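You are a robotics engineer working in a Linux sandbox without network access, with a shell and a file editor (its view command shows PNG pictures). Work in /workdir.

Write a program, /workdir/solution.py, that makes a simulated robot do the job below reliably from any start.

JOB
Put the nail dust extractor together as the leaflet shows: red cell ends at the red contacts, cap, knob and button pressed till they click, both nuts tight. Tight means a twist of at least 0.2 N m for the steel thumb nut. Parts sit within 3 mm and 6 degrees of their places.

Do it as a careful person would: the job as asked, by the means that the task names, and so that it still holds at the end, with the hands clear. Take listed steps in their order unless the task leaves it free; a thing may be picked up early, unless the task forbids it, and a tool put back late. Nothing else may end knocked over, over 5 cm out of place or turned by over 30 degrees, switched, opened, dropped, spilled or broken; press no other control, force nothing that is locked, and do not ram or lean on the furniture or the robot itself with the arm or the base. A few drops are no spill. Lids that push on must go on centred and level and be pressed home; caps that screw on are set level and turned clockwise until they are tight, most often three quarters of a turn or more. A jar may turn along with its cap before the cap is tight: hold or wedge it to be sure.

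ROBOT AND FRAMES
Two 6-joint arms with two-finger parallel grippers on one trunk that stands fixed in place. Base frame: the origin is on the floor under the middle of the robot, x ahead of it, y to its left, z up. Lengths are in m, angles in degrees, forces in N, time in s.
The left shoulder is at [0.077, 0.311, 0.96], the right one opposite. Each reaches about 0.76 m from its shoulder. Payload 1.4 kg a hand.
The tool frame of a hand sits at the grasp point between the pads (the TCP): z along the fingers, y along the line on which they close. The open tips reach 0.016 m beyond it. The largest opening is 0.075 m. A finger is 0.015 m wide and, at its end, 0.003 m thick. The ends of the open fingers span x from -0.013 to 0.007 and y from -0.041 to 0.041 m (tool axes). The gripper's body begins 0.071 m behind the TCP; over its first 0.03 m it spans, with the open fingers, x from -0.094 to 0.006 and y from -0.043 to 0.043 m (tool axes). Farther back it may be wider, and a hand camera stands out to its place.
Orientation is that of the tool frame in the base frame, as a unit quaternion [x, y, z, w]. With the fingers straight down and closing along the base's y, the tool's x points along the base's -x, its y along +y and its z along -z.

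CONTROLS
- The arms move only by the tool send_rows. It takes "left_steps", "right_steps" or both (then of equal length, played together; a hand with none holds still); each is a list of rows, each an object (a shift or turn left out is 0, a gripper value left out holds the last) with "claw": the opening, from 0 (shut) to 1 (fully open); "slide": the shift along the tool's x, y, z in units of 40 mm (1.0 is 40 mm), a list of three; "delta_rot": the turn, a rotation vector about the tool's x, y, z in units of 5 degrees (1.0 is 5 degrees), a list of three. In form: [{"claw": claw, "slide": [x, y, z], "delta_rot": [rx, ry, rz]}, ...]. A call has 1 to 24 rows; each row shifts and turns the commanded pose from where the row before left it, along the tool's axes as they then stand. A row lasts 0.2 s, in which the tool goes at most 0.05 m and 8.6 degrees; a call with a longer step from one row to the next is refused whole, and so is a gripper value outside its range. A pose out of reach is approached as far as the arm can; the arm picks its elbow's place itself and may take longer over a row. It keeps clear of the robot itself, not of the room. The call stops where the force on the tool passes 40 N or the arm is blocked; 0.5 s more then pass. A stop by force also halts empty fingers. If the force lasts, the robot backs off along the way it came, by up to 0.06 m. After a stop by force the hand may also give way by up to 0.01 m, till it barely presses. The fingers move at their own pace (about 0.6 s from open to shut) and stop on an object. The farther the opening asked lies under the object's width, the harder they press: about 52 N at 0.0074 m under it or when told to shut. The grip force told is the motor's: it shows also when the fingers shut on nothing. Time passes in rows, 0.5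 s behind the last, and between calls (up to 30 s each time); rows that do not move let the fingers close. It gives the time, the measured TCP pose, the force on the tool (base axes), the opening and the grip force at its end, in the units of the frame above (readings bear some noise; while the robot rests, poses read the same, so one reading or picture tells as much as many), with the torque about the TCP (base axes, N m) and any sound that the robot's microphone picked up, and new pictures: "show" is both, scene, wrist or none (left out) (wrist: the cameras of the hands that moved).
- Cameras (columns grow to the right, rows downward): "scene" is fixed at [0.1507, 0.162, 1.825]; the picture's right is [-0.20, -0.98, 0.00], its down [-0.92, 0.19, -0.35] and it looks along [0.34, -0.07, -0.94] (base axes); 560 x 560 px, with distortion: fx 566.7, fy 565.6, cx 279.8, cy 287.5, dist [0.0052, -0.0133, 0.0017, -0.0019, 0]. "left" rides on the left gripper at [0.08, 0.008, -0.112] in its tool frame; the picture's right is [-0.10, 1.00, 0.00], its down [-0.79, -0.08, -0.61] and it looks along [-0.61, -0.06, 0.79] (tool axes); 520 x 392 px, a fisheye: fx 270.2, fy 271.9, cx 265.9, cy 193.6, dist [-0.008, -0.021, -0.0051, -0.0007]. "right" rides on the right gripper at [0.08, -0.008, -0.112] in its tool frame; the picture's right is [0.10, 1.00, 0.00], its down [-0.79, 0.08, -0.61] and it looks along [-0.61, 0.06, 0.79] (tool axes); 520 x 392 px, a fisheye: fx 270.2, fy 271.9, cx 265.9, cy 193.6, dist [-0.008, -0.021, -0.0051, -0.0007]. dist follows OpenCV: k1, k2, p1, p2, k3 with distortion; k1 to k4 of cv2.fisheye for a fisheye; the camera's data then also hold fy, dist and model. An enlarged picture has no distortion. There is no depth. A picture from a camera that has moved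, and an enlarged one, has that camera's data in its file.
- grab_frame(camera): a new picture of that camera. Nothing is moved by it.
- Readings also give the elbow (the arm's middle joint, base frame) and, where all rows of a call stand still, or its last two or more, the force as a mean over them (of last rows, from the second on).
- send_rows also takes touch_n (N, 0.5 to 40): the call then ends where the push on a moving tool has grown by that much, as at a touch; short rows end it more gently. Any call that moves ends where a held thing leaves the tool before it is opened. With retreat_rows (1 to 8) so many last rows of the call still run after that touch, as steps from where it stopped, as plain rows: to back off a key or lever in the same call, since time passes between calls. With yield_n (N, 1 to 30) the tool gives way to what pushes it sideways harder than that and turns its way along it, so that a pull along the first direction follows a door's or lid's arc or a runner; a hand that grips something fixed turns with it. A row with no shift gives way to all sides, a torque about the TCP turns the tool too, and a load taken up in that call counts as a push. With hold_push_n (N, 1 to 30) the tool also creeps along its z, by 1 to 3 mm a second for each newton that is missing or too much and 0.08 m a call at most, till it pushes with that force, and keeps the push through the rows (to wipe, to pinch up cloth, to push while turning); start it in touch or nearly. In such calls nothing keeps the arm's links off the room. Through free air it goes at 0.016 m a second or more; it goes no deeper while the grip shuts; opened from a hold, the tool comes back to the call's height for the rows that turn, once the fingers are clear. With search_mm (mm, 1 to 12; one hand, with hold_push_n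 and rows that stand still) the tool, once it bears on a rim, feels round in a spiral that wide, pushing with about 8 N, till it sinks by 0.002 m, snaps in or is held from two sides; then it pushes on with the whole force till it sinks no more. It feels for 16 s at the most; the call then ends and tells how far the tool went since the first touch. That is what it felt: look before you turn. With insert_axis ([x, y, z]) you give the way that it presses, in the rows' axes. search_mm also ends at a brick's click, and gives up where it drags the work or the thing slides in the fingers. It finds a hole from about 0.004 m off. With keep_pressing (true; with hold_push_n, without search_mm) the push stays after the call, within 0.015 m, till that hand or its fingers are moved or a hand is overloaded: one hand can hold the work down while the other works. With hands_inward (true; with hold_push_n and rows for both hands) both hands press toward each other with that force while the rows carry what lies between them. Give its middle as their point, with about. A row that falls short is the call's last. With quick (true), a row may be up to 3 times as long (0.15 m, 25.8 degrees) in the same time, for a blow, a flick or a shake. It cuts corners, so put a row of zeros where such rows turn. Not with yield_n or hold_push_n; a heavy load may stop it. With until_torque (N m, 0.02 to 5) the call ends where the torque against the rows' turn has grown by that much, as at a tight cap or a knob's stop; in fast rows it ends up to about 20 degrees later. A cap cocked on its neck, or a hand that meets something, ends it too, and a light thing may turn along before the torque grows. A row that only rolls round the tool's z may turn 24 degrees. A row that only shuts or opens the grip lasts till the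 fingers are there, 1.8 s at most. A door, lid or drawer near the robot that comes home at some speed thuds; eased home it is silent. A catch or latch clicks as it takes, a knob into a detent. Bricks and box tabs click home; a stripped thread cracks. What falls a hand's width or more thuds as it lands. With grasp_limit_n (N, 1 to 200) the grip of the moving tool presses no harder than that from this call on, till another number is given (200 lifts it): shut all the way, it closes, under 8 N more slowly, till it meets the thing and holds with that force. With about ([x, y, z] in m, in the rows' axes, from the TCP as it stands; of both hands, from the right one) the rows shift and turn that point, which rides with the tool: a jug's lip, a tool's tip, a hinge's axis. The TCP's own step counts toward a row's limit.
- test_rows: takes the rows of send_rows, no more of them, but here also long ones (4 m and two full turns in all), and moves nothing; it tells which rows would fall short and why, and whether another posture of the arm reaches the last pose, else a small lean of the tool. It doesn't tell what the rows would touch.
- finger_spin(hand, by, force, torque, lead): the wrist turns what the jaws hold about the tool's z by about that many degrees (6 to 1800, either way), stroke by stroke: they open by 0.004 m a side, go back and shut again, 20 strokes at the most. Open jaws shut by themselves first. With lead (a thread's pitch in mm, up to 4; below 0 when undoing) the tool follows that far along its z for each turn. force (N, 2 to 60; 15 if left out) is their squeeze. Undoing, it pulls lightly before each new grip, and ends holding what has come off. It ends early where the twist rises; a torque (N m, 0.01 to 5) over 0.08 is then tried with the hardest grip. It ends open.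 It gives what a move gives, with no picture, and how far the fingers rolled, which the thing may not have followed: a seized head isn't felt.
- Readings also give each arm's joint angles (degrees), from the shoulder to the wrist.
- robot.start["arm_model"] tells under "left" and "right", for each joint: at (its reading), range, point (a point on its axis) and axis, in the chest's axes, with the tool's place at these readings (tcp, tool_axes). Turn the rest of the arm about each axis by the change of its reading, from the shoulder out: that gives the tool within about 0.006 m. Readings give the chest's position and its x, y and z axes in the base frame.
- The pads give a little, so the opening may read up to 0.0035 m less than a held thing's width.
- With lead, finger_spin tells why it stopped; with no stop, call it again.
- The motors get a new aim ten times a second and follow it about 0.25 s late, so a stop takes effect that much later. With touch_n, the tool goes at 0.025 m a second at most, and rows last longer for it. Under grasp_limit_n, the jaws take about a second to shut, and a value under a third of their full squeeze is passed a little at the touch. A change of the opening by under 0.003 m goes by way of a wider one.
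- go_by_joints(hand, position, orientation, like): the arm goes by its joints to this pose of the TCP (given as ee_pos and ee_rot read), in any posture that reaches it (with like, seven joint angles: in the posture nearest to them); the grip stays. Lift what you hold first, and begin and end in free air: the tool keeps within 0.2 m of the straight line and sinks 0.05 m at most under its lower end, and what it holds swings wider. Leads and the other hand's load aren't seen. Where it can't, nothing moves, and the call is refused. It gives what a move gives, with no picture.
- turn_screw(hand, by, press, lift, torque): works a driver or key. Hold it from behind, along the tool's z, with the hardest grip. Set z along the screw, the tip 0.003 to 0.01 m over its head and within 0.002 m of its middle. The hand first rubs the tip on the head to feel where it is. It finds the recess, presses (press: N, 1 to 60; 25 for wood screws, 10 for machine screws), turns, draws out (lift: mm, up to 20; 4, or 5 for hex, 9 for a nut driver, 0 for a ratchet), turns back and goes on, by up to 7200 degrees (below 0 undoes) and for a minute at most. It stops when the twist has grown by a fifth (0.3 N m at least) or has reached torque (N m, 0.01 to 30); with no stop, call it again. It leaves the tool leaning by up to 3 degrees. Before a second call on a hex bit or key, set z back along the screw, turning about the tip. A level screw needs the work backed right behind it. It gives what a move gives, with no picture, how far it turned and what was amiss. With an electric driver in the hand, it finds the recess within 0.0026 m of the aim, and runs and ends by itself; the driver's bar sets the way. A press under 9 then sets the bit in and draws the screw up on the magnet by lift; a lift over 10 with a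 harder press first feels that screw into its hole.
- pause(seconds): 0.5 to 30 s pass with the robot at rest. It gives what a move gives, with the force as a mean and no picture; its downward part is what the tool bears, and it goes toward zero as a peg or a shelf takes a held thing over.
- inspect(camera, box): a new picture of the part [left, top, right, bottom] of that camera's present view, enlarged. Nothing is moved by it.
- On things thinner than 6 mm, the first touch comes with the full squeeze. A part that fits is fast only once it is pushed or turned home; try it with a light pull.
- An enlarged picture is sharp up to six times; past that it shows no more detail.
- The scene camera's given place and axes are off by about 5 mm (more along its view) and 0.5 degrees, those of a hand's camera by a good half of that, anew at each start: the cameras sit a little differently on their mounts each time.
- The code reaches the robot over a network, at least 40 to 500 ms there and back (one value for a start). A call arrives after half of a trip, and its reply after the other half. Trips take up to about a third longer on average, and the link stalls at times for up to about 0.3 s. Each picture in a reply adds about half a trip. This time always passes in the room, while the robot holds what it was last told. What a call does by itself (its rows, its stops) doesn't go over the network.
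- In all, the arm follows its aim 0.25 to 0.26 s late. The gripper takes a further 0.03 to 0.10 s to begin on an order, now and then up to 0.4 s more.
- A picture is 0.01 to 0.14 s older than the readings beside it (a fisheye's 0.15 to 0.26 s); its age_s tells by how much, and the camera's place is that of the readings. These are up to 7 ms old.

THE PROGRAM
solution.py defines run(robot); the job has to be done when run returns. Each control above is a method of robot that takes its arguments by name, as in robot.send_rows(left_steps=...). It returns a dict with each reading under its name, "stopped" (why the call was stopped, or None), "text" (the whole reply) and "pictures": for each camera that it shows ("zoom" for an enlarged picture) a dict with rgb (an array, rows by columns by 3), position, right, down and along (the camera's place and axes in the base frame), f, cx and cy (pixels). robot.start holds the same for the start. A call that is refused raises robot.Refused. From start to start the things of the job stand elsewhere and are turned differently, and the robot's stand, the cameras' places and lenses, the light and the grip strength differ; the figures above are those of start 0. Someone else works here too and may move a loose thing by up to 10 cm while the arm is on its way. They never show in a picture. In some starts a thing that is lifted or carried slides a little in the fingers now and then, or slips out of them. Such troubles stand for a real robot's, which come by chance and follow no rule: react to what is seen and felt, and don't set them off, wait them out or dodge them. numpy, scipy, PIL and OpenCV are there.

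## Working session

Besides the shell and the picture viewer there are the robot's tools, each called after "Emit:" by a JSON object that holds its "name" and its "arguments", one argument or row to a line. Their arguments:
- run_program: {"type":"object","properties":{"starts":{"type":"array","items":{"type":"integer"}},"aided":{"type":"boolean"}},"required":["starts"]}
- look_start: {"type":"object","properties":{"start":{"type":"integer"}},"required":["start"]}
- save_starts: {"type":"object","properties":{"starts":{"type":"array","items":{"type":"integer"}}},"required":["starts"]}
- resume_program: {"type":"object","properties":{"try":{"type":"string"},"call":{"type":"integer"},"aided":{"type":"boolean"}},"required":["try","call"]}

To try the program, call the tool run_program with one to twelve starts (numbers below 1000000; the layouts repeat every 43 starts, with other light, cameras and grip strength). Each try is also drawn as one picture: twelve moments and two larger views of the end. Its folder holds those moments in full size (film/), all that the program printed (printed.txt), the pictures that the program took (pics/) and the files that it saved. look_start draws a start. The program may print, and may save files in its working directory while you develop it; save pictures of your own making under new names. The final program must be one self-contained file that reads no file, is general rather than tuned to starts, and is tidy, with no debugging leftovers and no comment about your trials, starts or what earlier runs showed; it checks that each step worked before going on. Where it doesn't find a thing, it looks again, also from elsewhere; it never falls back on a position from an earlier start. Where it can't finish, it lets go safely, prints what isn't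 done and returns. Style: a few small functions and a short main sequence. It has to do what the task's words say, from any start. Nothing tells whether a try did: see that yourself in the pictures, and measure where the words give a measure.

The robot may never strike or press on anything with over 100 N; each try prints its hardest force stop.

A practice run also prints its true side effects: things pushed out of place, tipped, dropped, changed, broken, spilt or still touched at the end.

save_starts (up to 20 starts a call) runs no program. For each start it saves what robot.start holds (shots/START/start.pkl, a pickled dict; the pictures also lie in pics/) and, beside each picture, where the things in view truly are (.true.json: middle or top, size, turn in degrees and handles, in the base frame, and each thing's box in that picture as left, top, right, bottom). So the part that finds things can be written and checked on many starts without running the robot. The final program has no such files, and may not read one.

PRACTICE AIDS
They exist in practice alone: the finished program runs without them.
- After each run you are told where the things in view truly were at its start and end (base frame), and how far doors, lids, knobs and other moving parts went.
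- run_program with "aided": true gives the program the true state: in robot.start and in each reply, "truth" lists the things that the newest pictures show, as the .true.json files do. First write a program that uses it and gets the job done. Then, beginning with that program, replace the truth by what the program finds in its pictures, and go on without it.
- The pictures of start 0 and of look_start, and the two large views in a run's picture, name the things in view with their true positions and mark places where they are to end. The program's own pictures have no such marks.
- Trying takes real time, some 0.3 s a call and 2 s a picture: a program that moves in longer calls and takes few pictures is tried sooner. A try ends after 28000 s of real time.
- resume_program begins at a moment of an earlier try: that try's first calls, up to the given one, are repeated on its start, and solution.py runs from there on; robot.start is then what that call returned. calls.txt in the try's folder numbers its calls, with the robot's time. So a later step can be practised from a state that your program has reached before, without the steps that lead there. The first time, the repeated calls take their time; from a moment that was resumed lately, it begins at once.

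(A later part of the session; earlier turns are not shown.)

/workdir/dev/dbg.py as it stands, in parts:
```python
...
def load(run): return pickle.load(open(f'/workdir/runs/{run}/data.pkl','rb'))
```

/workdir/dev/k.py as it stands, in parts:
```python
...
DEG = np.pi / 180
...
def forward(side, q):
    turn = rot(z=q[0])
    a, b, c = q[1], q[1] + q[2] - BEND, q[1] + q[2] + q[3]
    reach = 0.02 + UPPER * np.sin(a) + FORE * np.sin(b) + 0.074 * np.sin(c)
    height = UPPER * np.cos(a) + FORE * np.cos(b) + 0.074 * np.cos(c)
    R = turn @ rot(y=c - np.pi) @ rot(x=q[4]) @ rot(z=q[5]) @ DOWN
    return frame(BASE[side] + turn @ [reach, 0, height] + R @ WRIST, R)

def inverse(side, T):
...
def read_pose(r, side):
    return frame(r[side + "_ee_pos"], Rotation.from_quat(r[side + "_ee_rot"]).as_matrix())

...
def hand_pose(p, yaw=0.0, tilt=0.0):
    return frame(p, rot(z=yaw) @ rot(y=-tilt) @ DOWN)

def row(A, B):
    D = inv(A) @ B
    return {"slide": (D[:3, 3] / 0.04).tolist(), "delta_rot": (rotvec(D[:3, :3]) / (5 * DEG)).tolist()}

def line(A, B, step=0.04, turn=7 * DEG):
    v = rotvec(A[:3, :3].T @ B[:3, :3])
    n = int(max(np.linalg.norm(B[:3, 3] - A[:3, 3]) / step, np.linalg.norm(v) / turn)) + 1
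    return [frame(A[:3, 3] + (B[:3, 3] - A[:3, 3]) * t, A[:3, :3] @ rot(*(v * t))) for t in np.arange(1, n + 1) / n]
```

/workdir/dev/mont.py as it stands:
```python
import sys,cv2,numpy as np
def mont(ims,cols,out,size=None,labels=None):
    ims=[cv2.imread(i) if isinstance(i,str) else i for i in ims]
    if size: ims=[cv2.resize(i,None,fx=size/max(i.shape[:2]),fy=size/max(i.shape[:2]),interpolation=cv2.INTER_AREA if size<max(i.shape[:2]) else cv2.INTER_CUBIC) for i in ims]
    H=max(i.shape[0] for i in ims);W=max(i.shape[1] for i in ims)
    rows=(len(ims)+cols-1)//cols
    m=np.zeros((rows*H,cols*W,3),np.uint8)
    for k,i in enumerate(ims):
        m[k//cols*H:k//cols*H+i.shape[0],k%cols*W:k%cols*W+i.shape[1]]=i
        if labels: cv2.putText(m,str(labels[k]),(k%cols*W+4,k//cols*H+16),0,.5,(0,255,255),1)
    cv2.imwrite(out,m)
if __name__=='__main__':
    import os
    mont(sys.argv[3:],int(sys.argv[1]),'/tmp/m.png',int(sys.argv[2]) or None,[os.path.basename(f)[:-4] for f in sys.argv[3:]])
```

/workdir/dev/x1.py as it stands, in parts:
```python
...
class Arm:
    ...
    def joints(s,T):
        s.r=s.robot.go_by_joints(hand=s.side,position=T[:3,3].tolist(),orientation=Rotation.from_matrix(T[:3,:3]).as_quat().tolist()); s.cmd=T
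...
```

View /tmp/m.png

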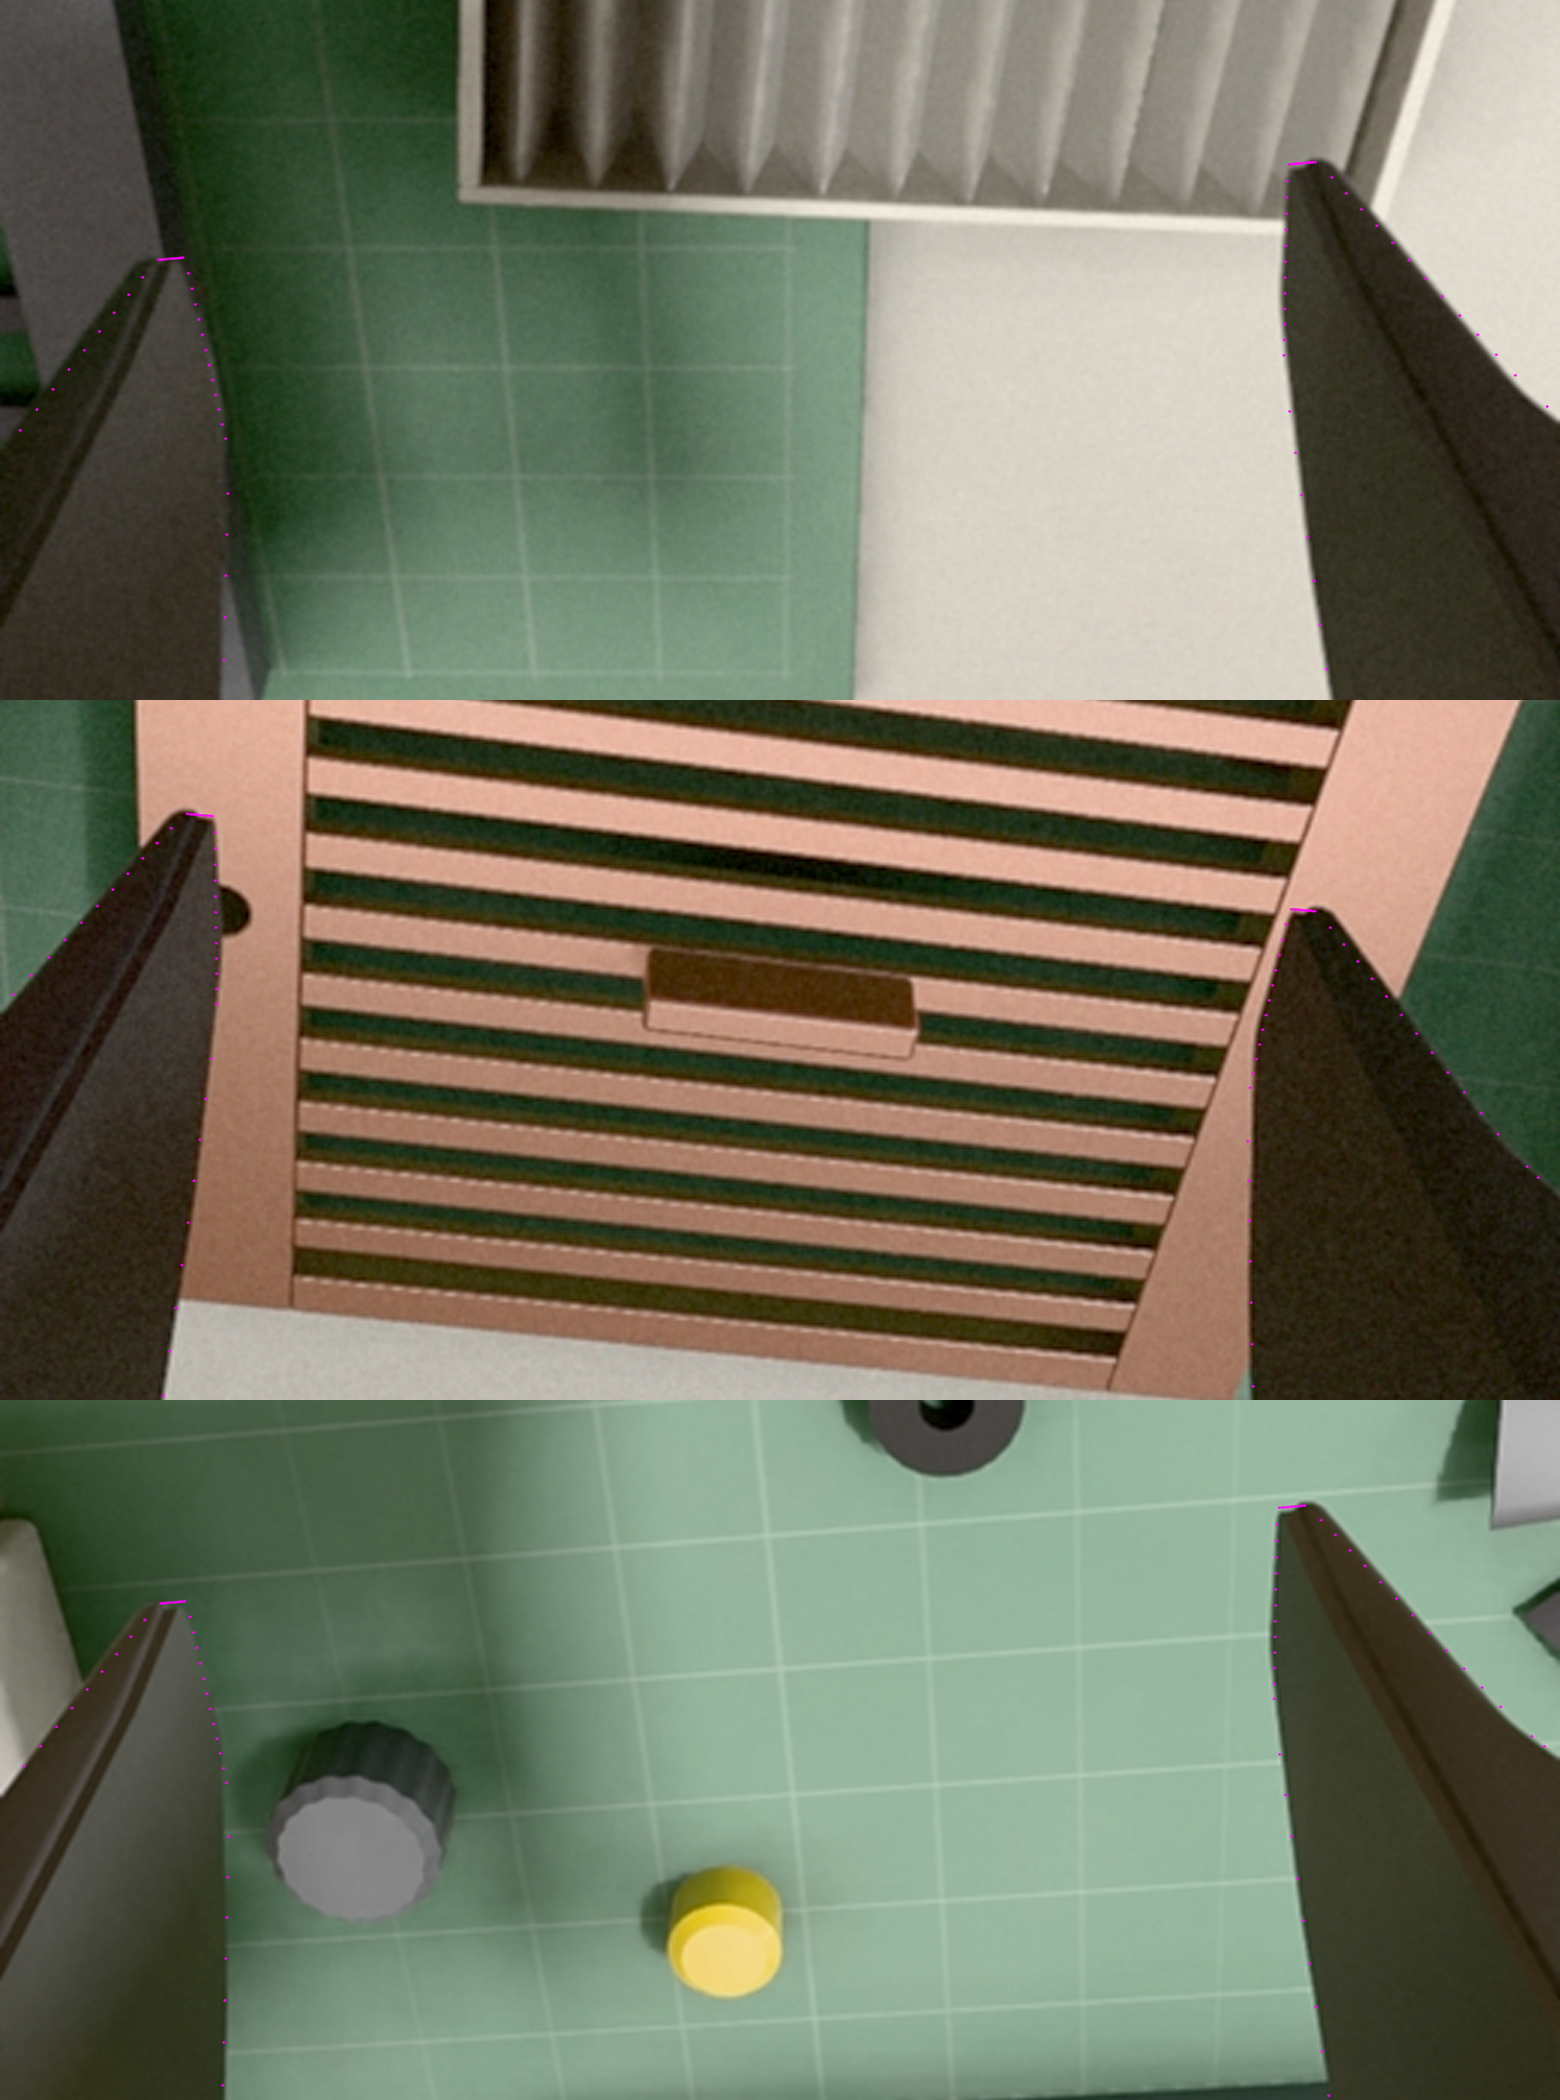

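```bash
cd /workdir
cd dev; python -c "
import pickle;p,_=pickle.load(open('/tmp/h.pkl','rb'));print({k:round(float(v),1) for k,v in p.items()})"
python - <<'E'
import json,glob,numpy as np
for s in range(20):
    seen={}
    for f in glob.glob(f'/workdir/shots/{s}/pics/*.true.json'):
        for t in json.load(open(f))['things']: seen[(t['name'],tuple(t['centre']))]=t
    H=[t for t in seen.values() if 'hous' in t['name']]
    print(s,H[0]['centre'][:2] if H else None,H[0]['yaw'] if H else None,len(seen),[(t['name'].split()[-1],t['tilt']) for t in seen.values() if t['tilt']>3])
E
python mont.py 5 400 $(for s in $(seq 0 19); do echo ../shots/$s/pics/000_scene.png; done)
```

```text
{'zc': 25.2, 'zw': 57.6, 't': 3.8, 'xn': -25.0, 'pcx': -78.1, 'px': 24.0, 'py': 44.0, 'zp': 30.1, 's': 23.5, 'si': 19.5, 'sm': 21.5, 'zs': 11.9, 'zsm': 9.0, 'zf': 6.1, 'scx': 45.1, 'sty': 74.0, 'rs': 2.9, 'rp': 7.1, 'zt': 87.0, 'pegy': 69.1, 'zpeg': 35.1, 'rpeg': 2.8, 'v0': -10.0, 'v1': 66.1, 'vp': 10.0, 'vw': 2.0, 'vz0': 13.7, 'vz1': 43.8, 'cx': 11.5, 'cy': 28.3, 'cl': 6.0, 'cw': 2.7, 'cz': 40.9, 'czm': 40.9, 'ctl': 5.3, 'ctw': 2.7, 'my': 16.5, 'mx': 3.9, 'mw': 3.5, 'mz': 37.9, 'mzm': 37.9, 'mt': 3.5, 'ox': 20.3}
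0 [0.563, 0.02] -90.0 16 [('cell', 10)]
1 [0.473, -0.018] -89.0 16 [('cell', 10), ('rest', 5), ('filter', 4)]
2 [0.413, 0.07] -90.0 16 [('motor', 9), ('cell', 68), ('filter', 6)]
3 [0.53, -0.058] -90.0 16 [('wheel', 9), ('cell', 67), ('cell', 142), ('rest', 5)]
4 [0.413, -0.08] -90.0 16 [('motor', 8), ('filter', 7)]
5 [0.513, 0.02] -90.0 16 [('wheel', 9), ('rest', 5), ('filter', 4), ('washer', 34)]
6 [0.463, 0.07] -90.0 16 [('motor', 10), ('wheel', 4), ('filter', 5)]
7 [0.469, 0.033] -90.0 16 [('motor', 10), ('rest', 6), ('filter', 5)]
8 [0.463, 0.07] -90.0 16 [('motor', 10), ('filter', 5)]
9 [0.413, -0.03] -90.0 16 [('filter', 5)]
10 [0.363, 0.02] -90.0 16 [('wheel', 9), ('rest', 7)]
11 [0.367, 0.07] -92.0 16 [('rest', 4), ('filter', 5)]
12 [0.563, 0.12] -90.0 16 [('filter', 8)]
13 [0.413, -0.03] -90.0 16 [('wheel', 9), ('cell', 9), ('filter', 4), ('filter', 7), ('washer', 19)]
14 [0.463, 0.07] -90.0 16 [('cell', 11), ('rest', 7)]
15 [0.52, -0.005] -91.0 16 [('wheel', 5), ('rest', 5), ('filter', 4), ('filter', 6)]
16 [0.413, -0.03] -90.0 16 [('cell', 9), ('rest', 6), ('washer', 19), ('button', 26)]
17 [0.525, 0.026] 85.0 16 [('wheel', 5), ('filter', 5)]
18 [0.429, -0.072] -90.0 16 [('filter', 5)]
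19 [0.413, 0.02] -90.0 16 [('motor', 8), ('rest', 5), ('filter', 5)]
```

View /tmp/m.png

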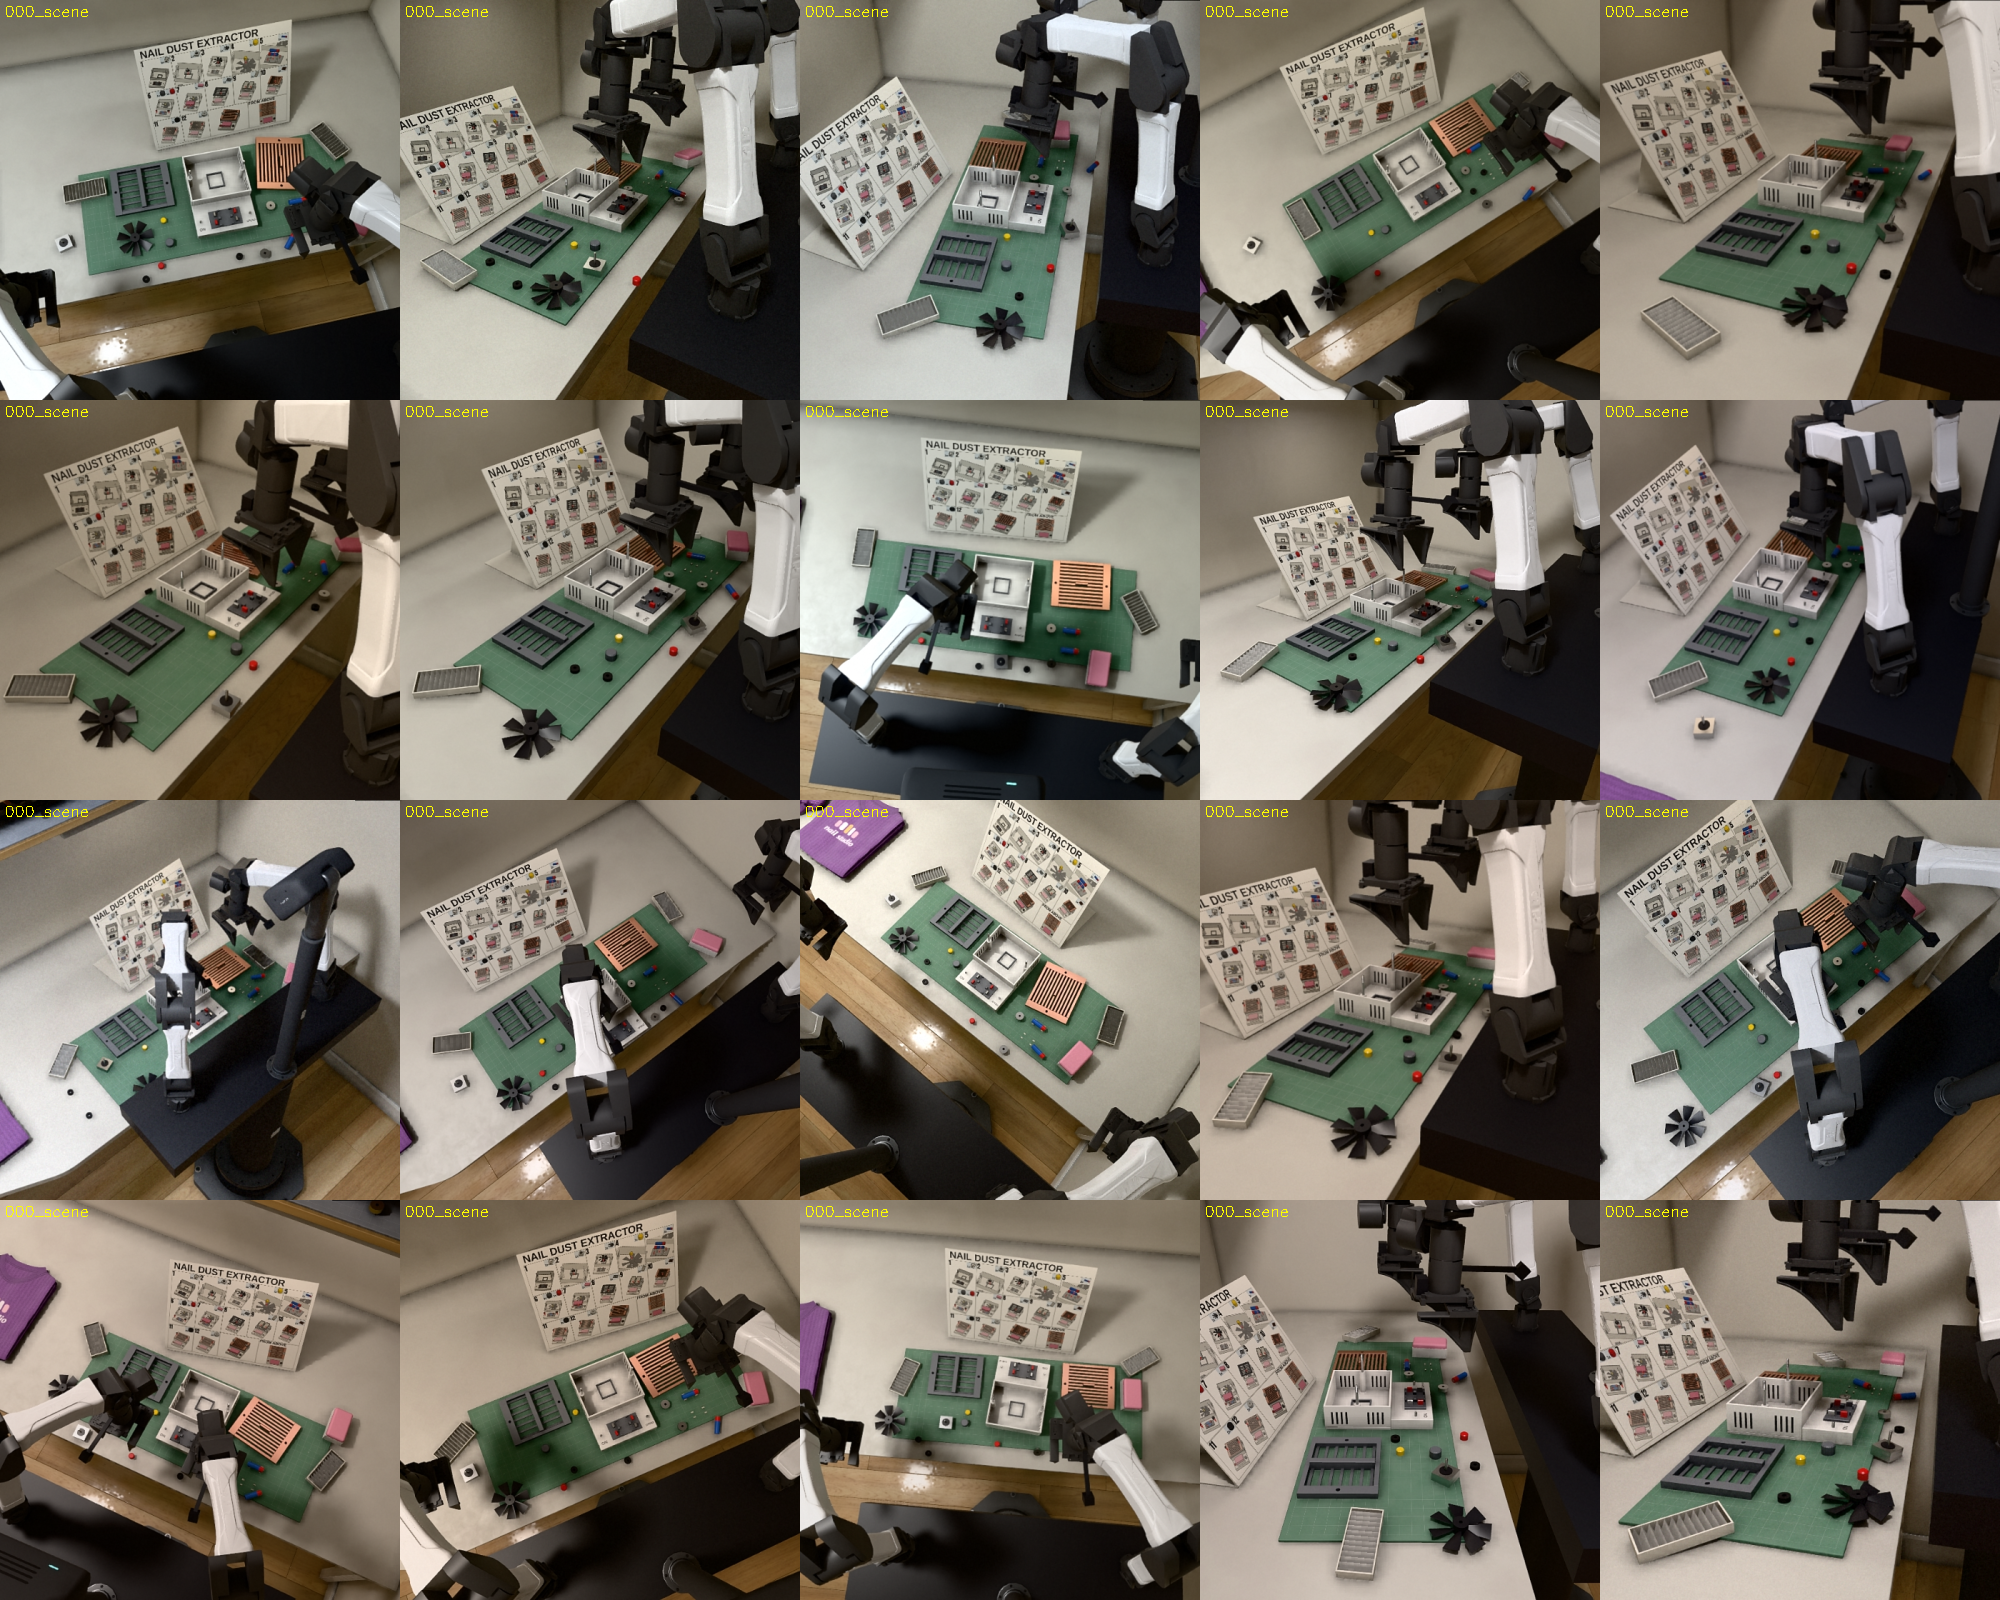

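```bash
cd /workdir; cat > solution.py <<'E'
import sys; sys.path.insert(0,'/workdir/dev')
from x1 import *
def run(robot):
    sys.stdout=open('log.txt','w',buffering=1)
    arms=[Arm(robot,s) for s in ('left','right')]; rng=np.random.default_rng(int(robot.start['left_ee_pos'][0]*1e4)); out=[]
    D=np.array([.47,1.3,1.1,1.2,1.1,.95])*DEG
    for pi,(p,tilt) in enumerate((((.38,.25,.88),0),((.58,.22,.9),.45))):
        for a,s in zip(arms,(1,-1)): a.joints(hand_pose(np.array(p)*[1,s,1],0,tilt))
        r=robot.pause(seconds=1)
        for i in range(30):
            n=int(rng.choice([4,8,14])); steps={}; rec={}
            for a in arms:
                q=inverse(a.side,read_pose(r,a.side)); u=rng.uniform(-1,1,6)*D*(.8 if i<18 else 1.4)*(i%6>0); rows=[]
                rec[a.side]=(q,inverse(a.side,a.cmd),u)
                for P in [forward(a.side,q+u)]*n+[forward(a.side,q)]: rows.append(row(a.cmd,P)); a.cmd=P
                steps[a.side+'_steps']=rows
            t=r['time_s']; r=robot.send_rows(**steps)
            for a in arms: out.append((a.side,pi,i,n,r['time_s']-t,*rec[a.side],inverse(a.side,read_pose(r,a.side))))
    pickle.dump(out,open('data.pkl','wb'))
E
```

```text
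(no output)
```

Emit:
{"name": "run_program", "arguments": {
  "starts": [0,12],
  "aided": true
}}

```text
start 0: the program ran to its end; ended at 154 s after 66 calls; force stops 0; side effects: none; picture: runs/008_start0/film.png
truly, at the start (base frame, m): extractor housing middle [0.563, 0.02, 0.798], turned -90.0 degrees; fan motor middle [0.507, 0.464, 0.763], turned 16.0 degrees; fan wheel middle [0.481, 0.273, 0.755], turned -85.0 degrees; battery cell middle [0.5, -0.195, 0.753], turned -90.0 degrees; battery cell middle [0.392, -0.144, 0.75], turned -42.0 degrees; wrist rest middle [0.409, -0.317, 0.767], turned 50.0 degrees; filter frame middle [0.626, 0.233, 0.756], turned -90.0 degrees; pleated filter middle [0.651, 0.393, 0.754], turned -178.0 degrees; pleated filter middle [0.668, -0.342, 0.754], turned -66.0 degrees; copper grille middle [0.625, -0.178, 0.758], turned -13.0 degrees; rubber washer middle [0.367, 0.261, 0.744], turned -148.0 degrees; rubber washer middle [0.378, 0.003, 0.744], turned -142.0 degrees; yellow fan cap middle [0.518, 0.188, 0.752], turned 90.0 degrees; speed knob middle [0.451, 0.182, 0.754], turned -73.0 degrees; power button middle [0.394, 0.216, 0.747], turned 108.0 degrees; steel thumb nut middle [0.5, -0.115, 0.752], turned 90.0 degrees
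truly, at the end (base frame, m): extractor housing middle [0.563, 0.02, 0.798], turned -90.0 degrees; fan motor middle [0.507, 0.464, 0.763], turned 16.0 degrees; fan wheel middle [0.481, 0.273, 0.755], turned -85.0 degrees; battery cell middle [0.5, -0.195, 0.753], turned -90.0 degrees; battery cell middle [0.392, -0.144, 0.75], turned -42.0 degrees; wrist rest middle [0.409, -0.317, 0.767], turned 50.0 degrees; filter frame middle [0.626, 0.233, 0.756], turned -90.0 degrees; pleated filter middle [0.651, 0.393, 0.754], turned -178.0 degrees; pleated filter middle [0.668, -0.342, 0.754], turned -66.0 degrees; copper grille middle [0.625, -0.178, 0.758], turned -13.0 degrees; rubber washer middle [0.367, 0.261, 0.744], turned -148.0 degrees; rubber washer middle [0.378, 0.003, 0.744], turned -142.0 degrees; yellow fan cap middle [0.518, 0.188, 0.752], turned 90.0 degrees; speed knob middle [0.451, 0.182, 0.754], turned -73.0 degrees; power button middle [0.394, 0.216, 0.747], turned 108.0 degrees; steel thumb nut middle [0.5, -0.115, 0.752], turned 90.0 degrees

start 12: the program ran to its end; ended at 164 s after 66 calls; force stops 0; side effects: none; picture: runs/008_start12/film.png
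truly, at the start (base frame, m): extractor housing middle [0.563, 0.12, 0.798], turned -90.0 degrees; fan motor middle [0.539, 0.578, 0.763], turned 78.0 degrees; fan wheel middle [0.449, 0.439, 0.755], turned -43.0 degrees; battery cell middle [0.5, -0.095, 0.753], turned -90.0 degrees; battery cell middle [0.432, -0.144, 0.753], turned -98.0 degrees; wrist rest middle [0.482, -0.243, 0.767], turned -6.0 degrees; filter frame middle [0.626, 0.333, 0.756], turned -90.0 degrees; pleated filter middle [0.69, 0.542, 0.751], turned -120.0 degrees; pleated filter middle [0.639, -0.268, 0.754], turned 108.0 degrees; copper grille middle [0.621, -0.072, 0.758], turned -168.0 degrees; rubber washer middle [0.385, 0.282, 0.744], turned -161.0 degrees; rubber washer middle [0.44, 0.323, 0.75], turned -173.0 degrees; yellow fan cap middle [0.518, 0.288, 0.752], turned 90.0 degrees; speed knob middle [0.494, 0.24, 0.754], turned -114.0 degrees; power button middle [0.38, 0.076, 0.747], turned -45.0 degrees; steel thumb nut middle [0.484, -0.031, 0.752], turned 166.0 degrees
truly, at the end (base frame, m): extractor housing middle [0.563, 0.12, 0.798], turned -90.0 degrees; fan motor middle [0.539, 0.578, 0.763], turned 78.0 degrees; fan wheel middle [0.449, 0.439, 0.755], turned -43.0 degrees; battery cell middle [0.5, -0.095, 0.753], turned -90.0 degrees; battery cell middle [0.432, -0.144, 0.753], turned -98.0 degrees; wrist rest middle [0.482, -0.243, 0.767], turned -6.0 degrees; filter frame middle [0.626, 0.333, 0.756], turned -90.0 degrees; pleated filter middle [0.69, 0.542, 0.751], turned -120.0 degrees; pleated filter middle [0.639, -0.268, 0.754], turned 108.0 degrees; copper grille middle [0.621, -0.072, 0.758], turned -168.0 degrees; rubber washer middle [0.385, 0.282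, 0.744], turned -161.0 degrees; rubber washer middle [0.44, 0.323, 0.75], turned -173.0 degrees; yellow fan cap middle [0.518, 0.288, 0.752], turned 90.0 degrees; speed knob middle [0.494, 0.24, 0.754], turned -114.0 degrees; power button middle [0.38, 0.076, 0.747], turned -45.0 degrees; steel thumb nut middle [0.484, -0.031, 0.752], turned 166.0 degrees
```

```bash
cd /workdir/dev; cat > f4.py <<'E'
from dbg import *
D=np.array([.47,1.3,1.1,1.2,1.1,.95])*DEG
W=330; im=np.full((2*W,6*W,3),255,np.uint8); cols=[(200,0,0),(0,150,0),(0,0,220),(0,160,220)]
for row_,run in enumerate(('008_start0','008_start12')):
    d=load(run)
    for k,(side,pi) in enumerate([(s,p) for s in('left','right') for p in (0,1)]):
        e=[x for x in d if x[0]==side and x[1]==pi]; o=[]
        for j in range(6):
            A=[];b=[]
            for _,_,i,n,dt,q,c,u,q1 in e:
                dq=q1[j]-q[j]; T=n*.2
                x=u[j]/DEG; y=dq/DEG
                cv2.circle(im,(int(j*W+W/2+x/D[j]*DEG*110),int(row_*W+W/2-y*200)),{4:1,8:2,14:4}[n],cols[k],-1)
                if i<18: A.append([(u[j]-dq/2)*T,dt*DEG]); b.append(dq)
            A=np.array(A);b=np.array(b); s=np.linalg.lstsq(A,b,rcond=None)[0]
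            o.append('tau %4.1f b %5.2f r %.2f'%(1/s[0],s[1]/s[0],np.std(b-A@s)/DEG))
        print(run[4:],side[0],pi,' | '.join(o))
for j in range(6):
    cv2.line(im,(j*W+W//2,0),(j*W+W//2,2*W),(0,0,0)); cv2.line(im,(j*W,0),(j*W,2*W),(150,150,150))
for r in (0,1): cv2.line(im,(0,r*W+W//2),(6*W,r*W+W//2),(0,0,0))
cv2.imwrite('/tmp/m.png',im)
E
python f4.py
```

```text
start0 l 0 tau -578.8 b  2.78 r 0.04 | tau 1019.4 b -5.85 r 0.04 | tau 26.7 b  0.17 r 0.06 | tau -58.4 b  0.04 r 0.05 | tau -265.6 b  0.74 r 0.03 | tau -93.8 b  0.06 r 0.04
start0 l 1 tau -11.4 b -0.04 r 0.04 | tau -2088.5 b 14.99 r 0.07 | tau 20.9 b  0.58 r 0.17 | tau -102.0 b  0.56 r 0.11 | tau  9.6 b -0.16 r 0.07 | tau 84.6 b -0.46 r 0.05
start0 r 0 tau 27.8 b -0.17 r 0.04 | tau 33.7 b  0.08 r 0.04 | tau 30.6 b -0.12 r 0.06 | tau -59.2 b -0.51 r 0.09 | tau -1003.3 b -0.91 r 0.01 | tau 30.5 b -0.17 r 0.04
start0 r 1 tau -23.1 b  0.11 r 0.03 | tau -167.7 b  0.74 r 0.06 | tau 61.2 b -0.78 r 0.10 | tau -41.3 b -0.23 r 0.10 | tau 180.8 b -0.07 r 0.05 | tau 39.6 b -0.27 r 0.05
start12 l 0 tau -164.0 b  0.47 r 0.05 | tau -234.3 b -0.11 r 0.06 | tau 33.0 b -0.12 r 0.08 | tau 114.0 b  0.92 r 0.08 | tau 44.1 b -0.01 r 0.03 | tau -82.5 b -0.18 r 0.07
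start12 l 1 tau -31.2 b  0.03 r 0.04 | tau -736.0 b -2.53 r 0.06 | tau -27.5 b  0.04 r 0.14 | tau 23.4 b  0.15 r 0.11 | tau 38.6 b -0.03 r 0.07 | tau -175.7 b -0.06 r 0.03
start12 r 0 tau 534.5 b  1.51 r 0.04 | tau -41746.2 b 20.52 r 0.03 | tau 186.6 b -0.25 r 0.06 | tau 53.2 b  0.11 r 0.10 | tau 188.1 b  0.41 r 0.03 | tau 26.3 b -0.05 r 0.03
start12 r 1 tau 37.8 b -0.06 r 0.03 | tau -63.5 b -0.07 r 0.09 | tau  4.1 b  0.02 r 0.25 | tau -16.9 b  0.04 r 0.15 | tau 1654.0 b  7.01 r 0.06 | tau -125.6 b -0.31 r 0.05
```

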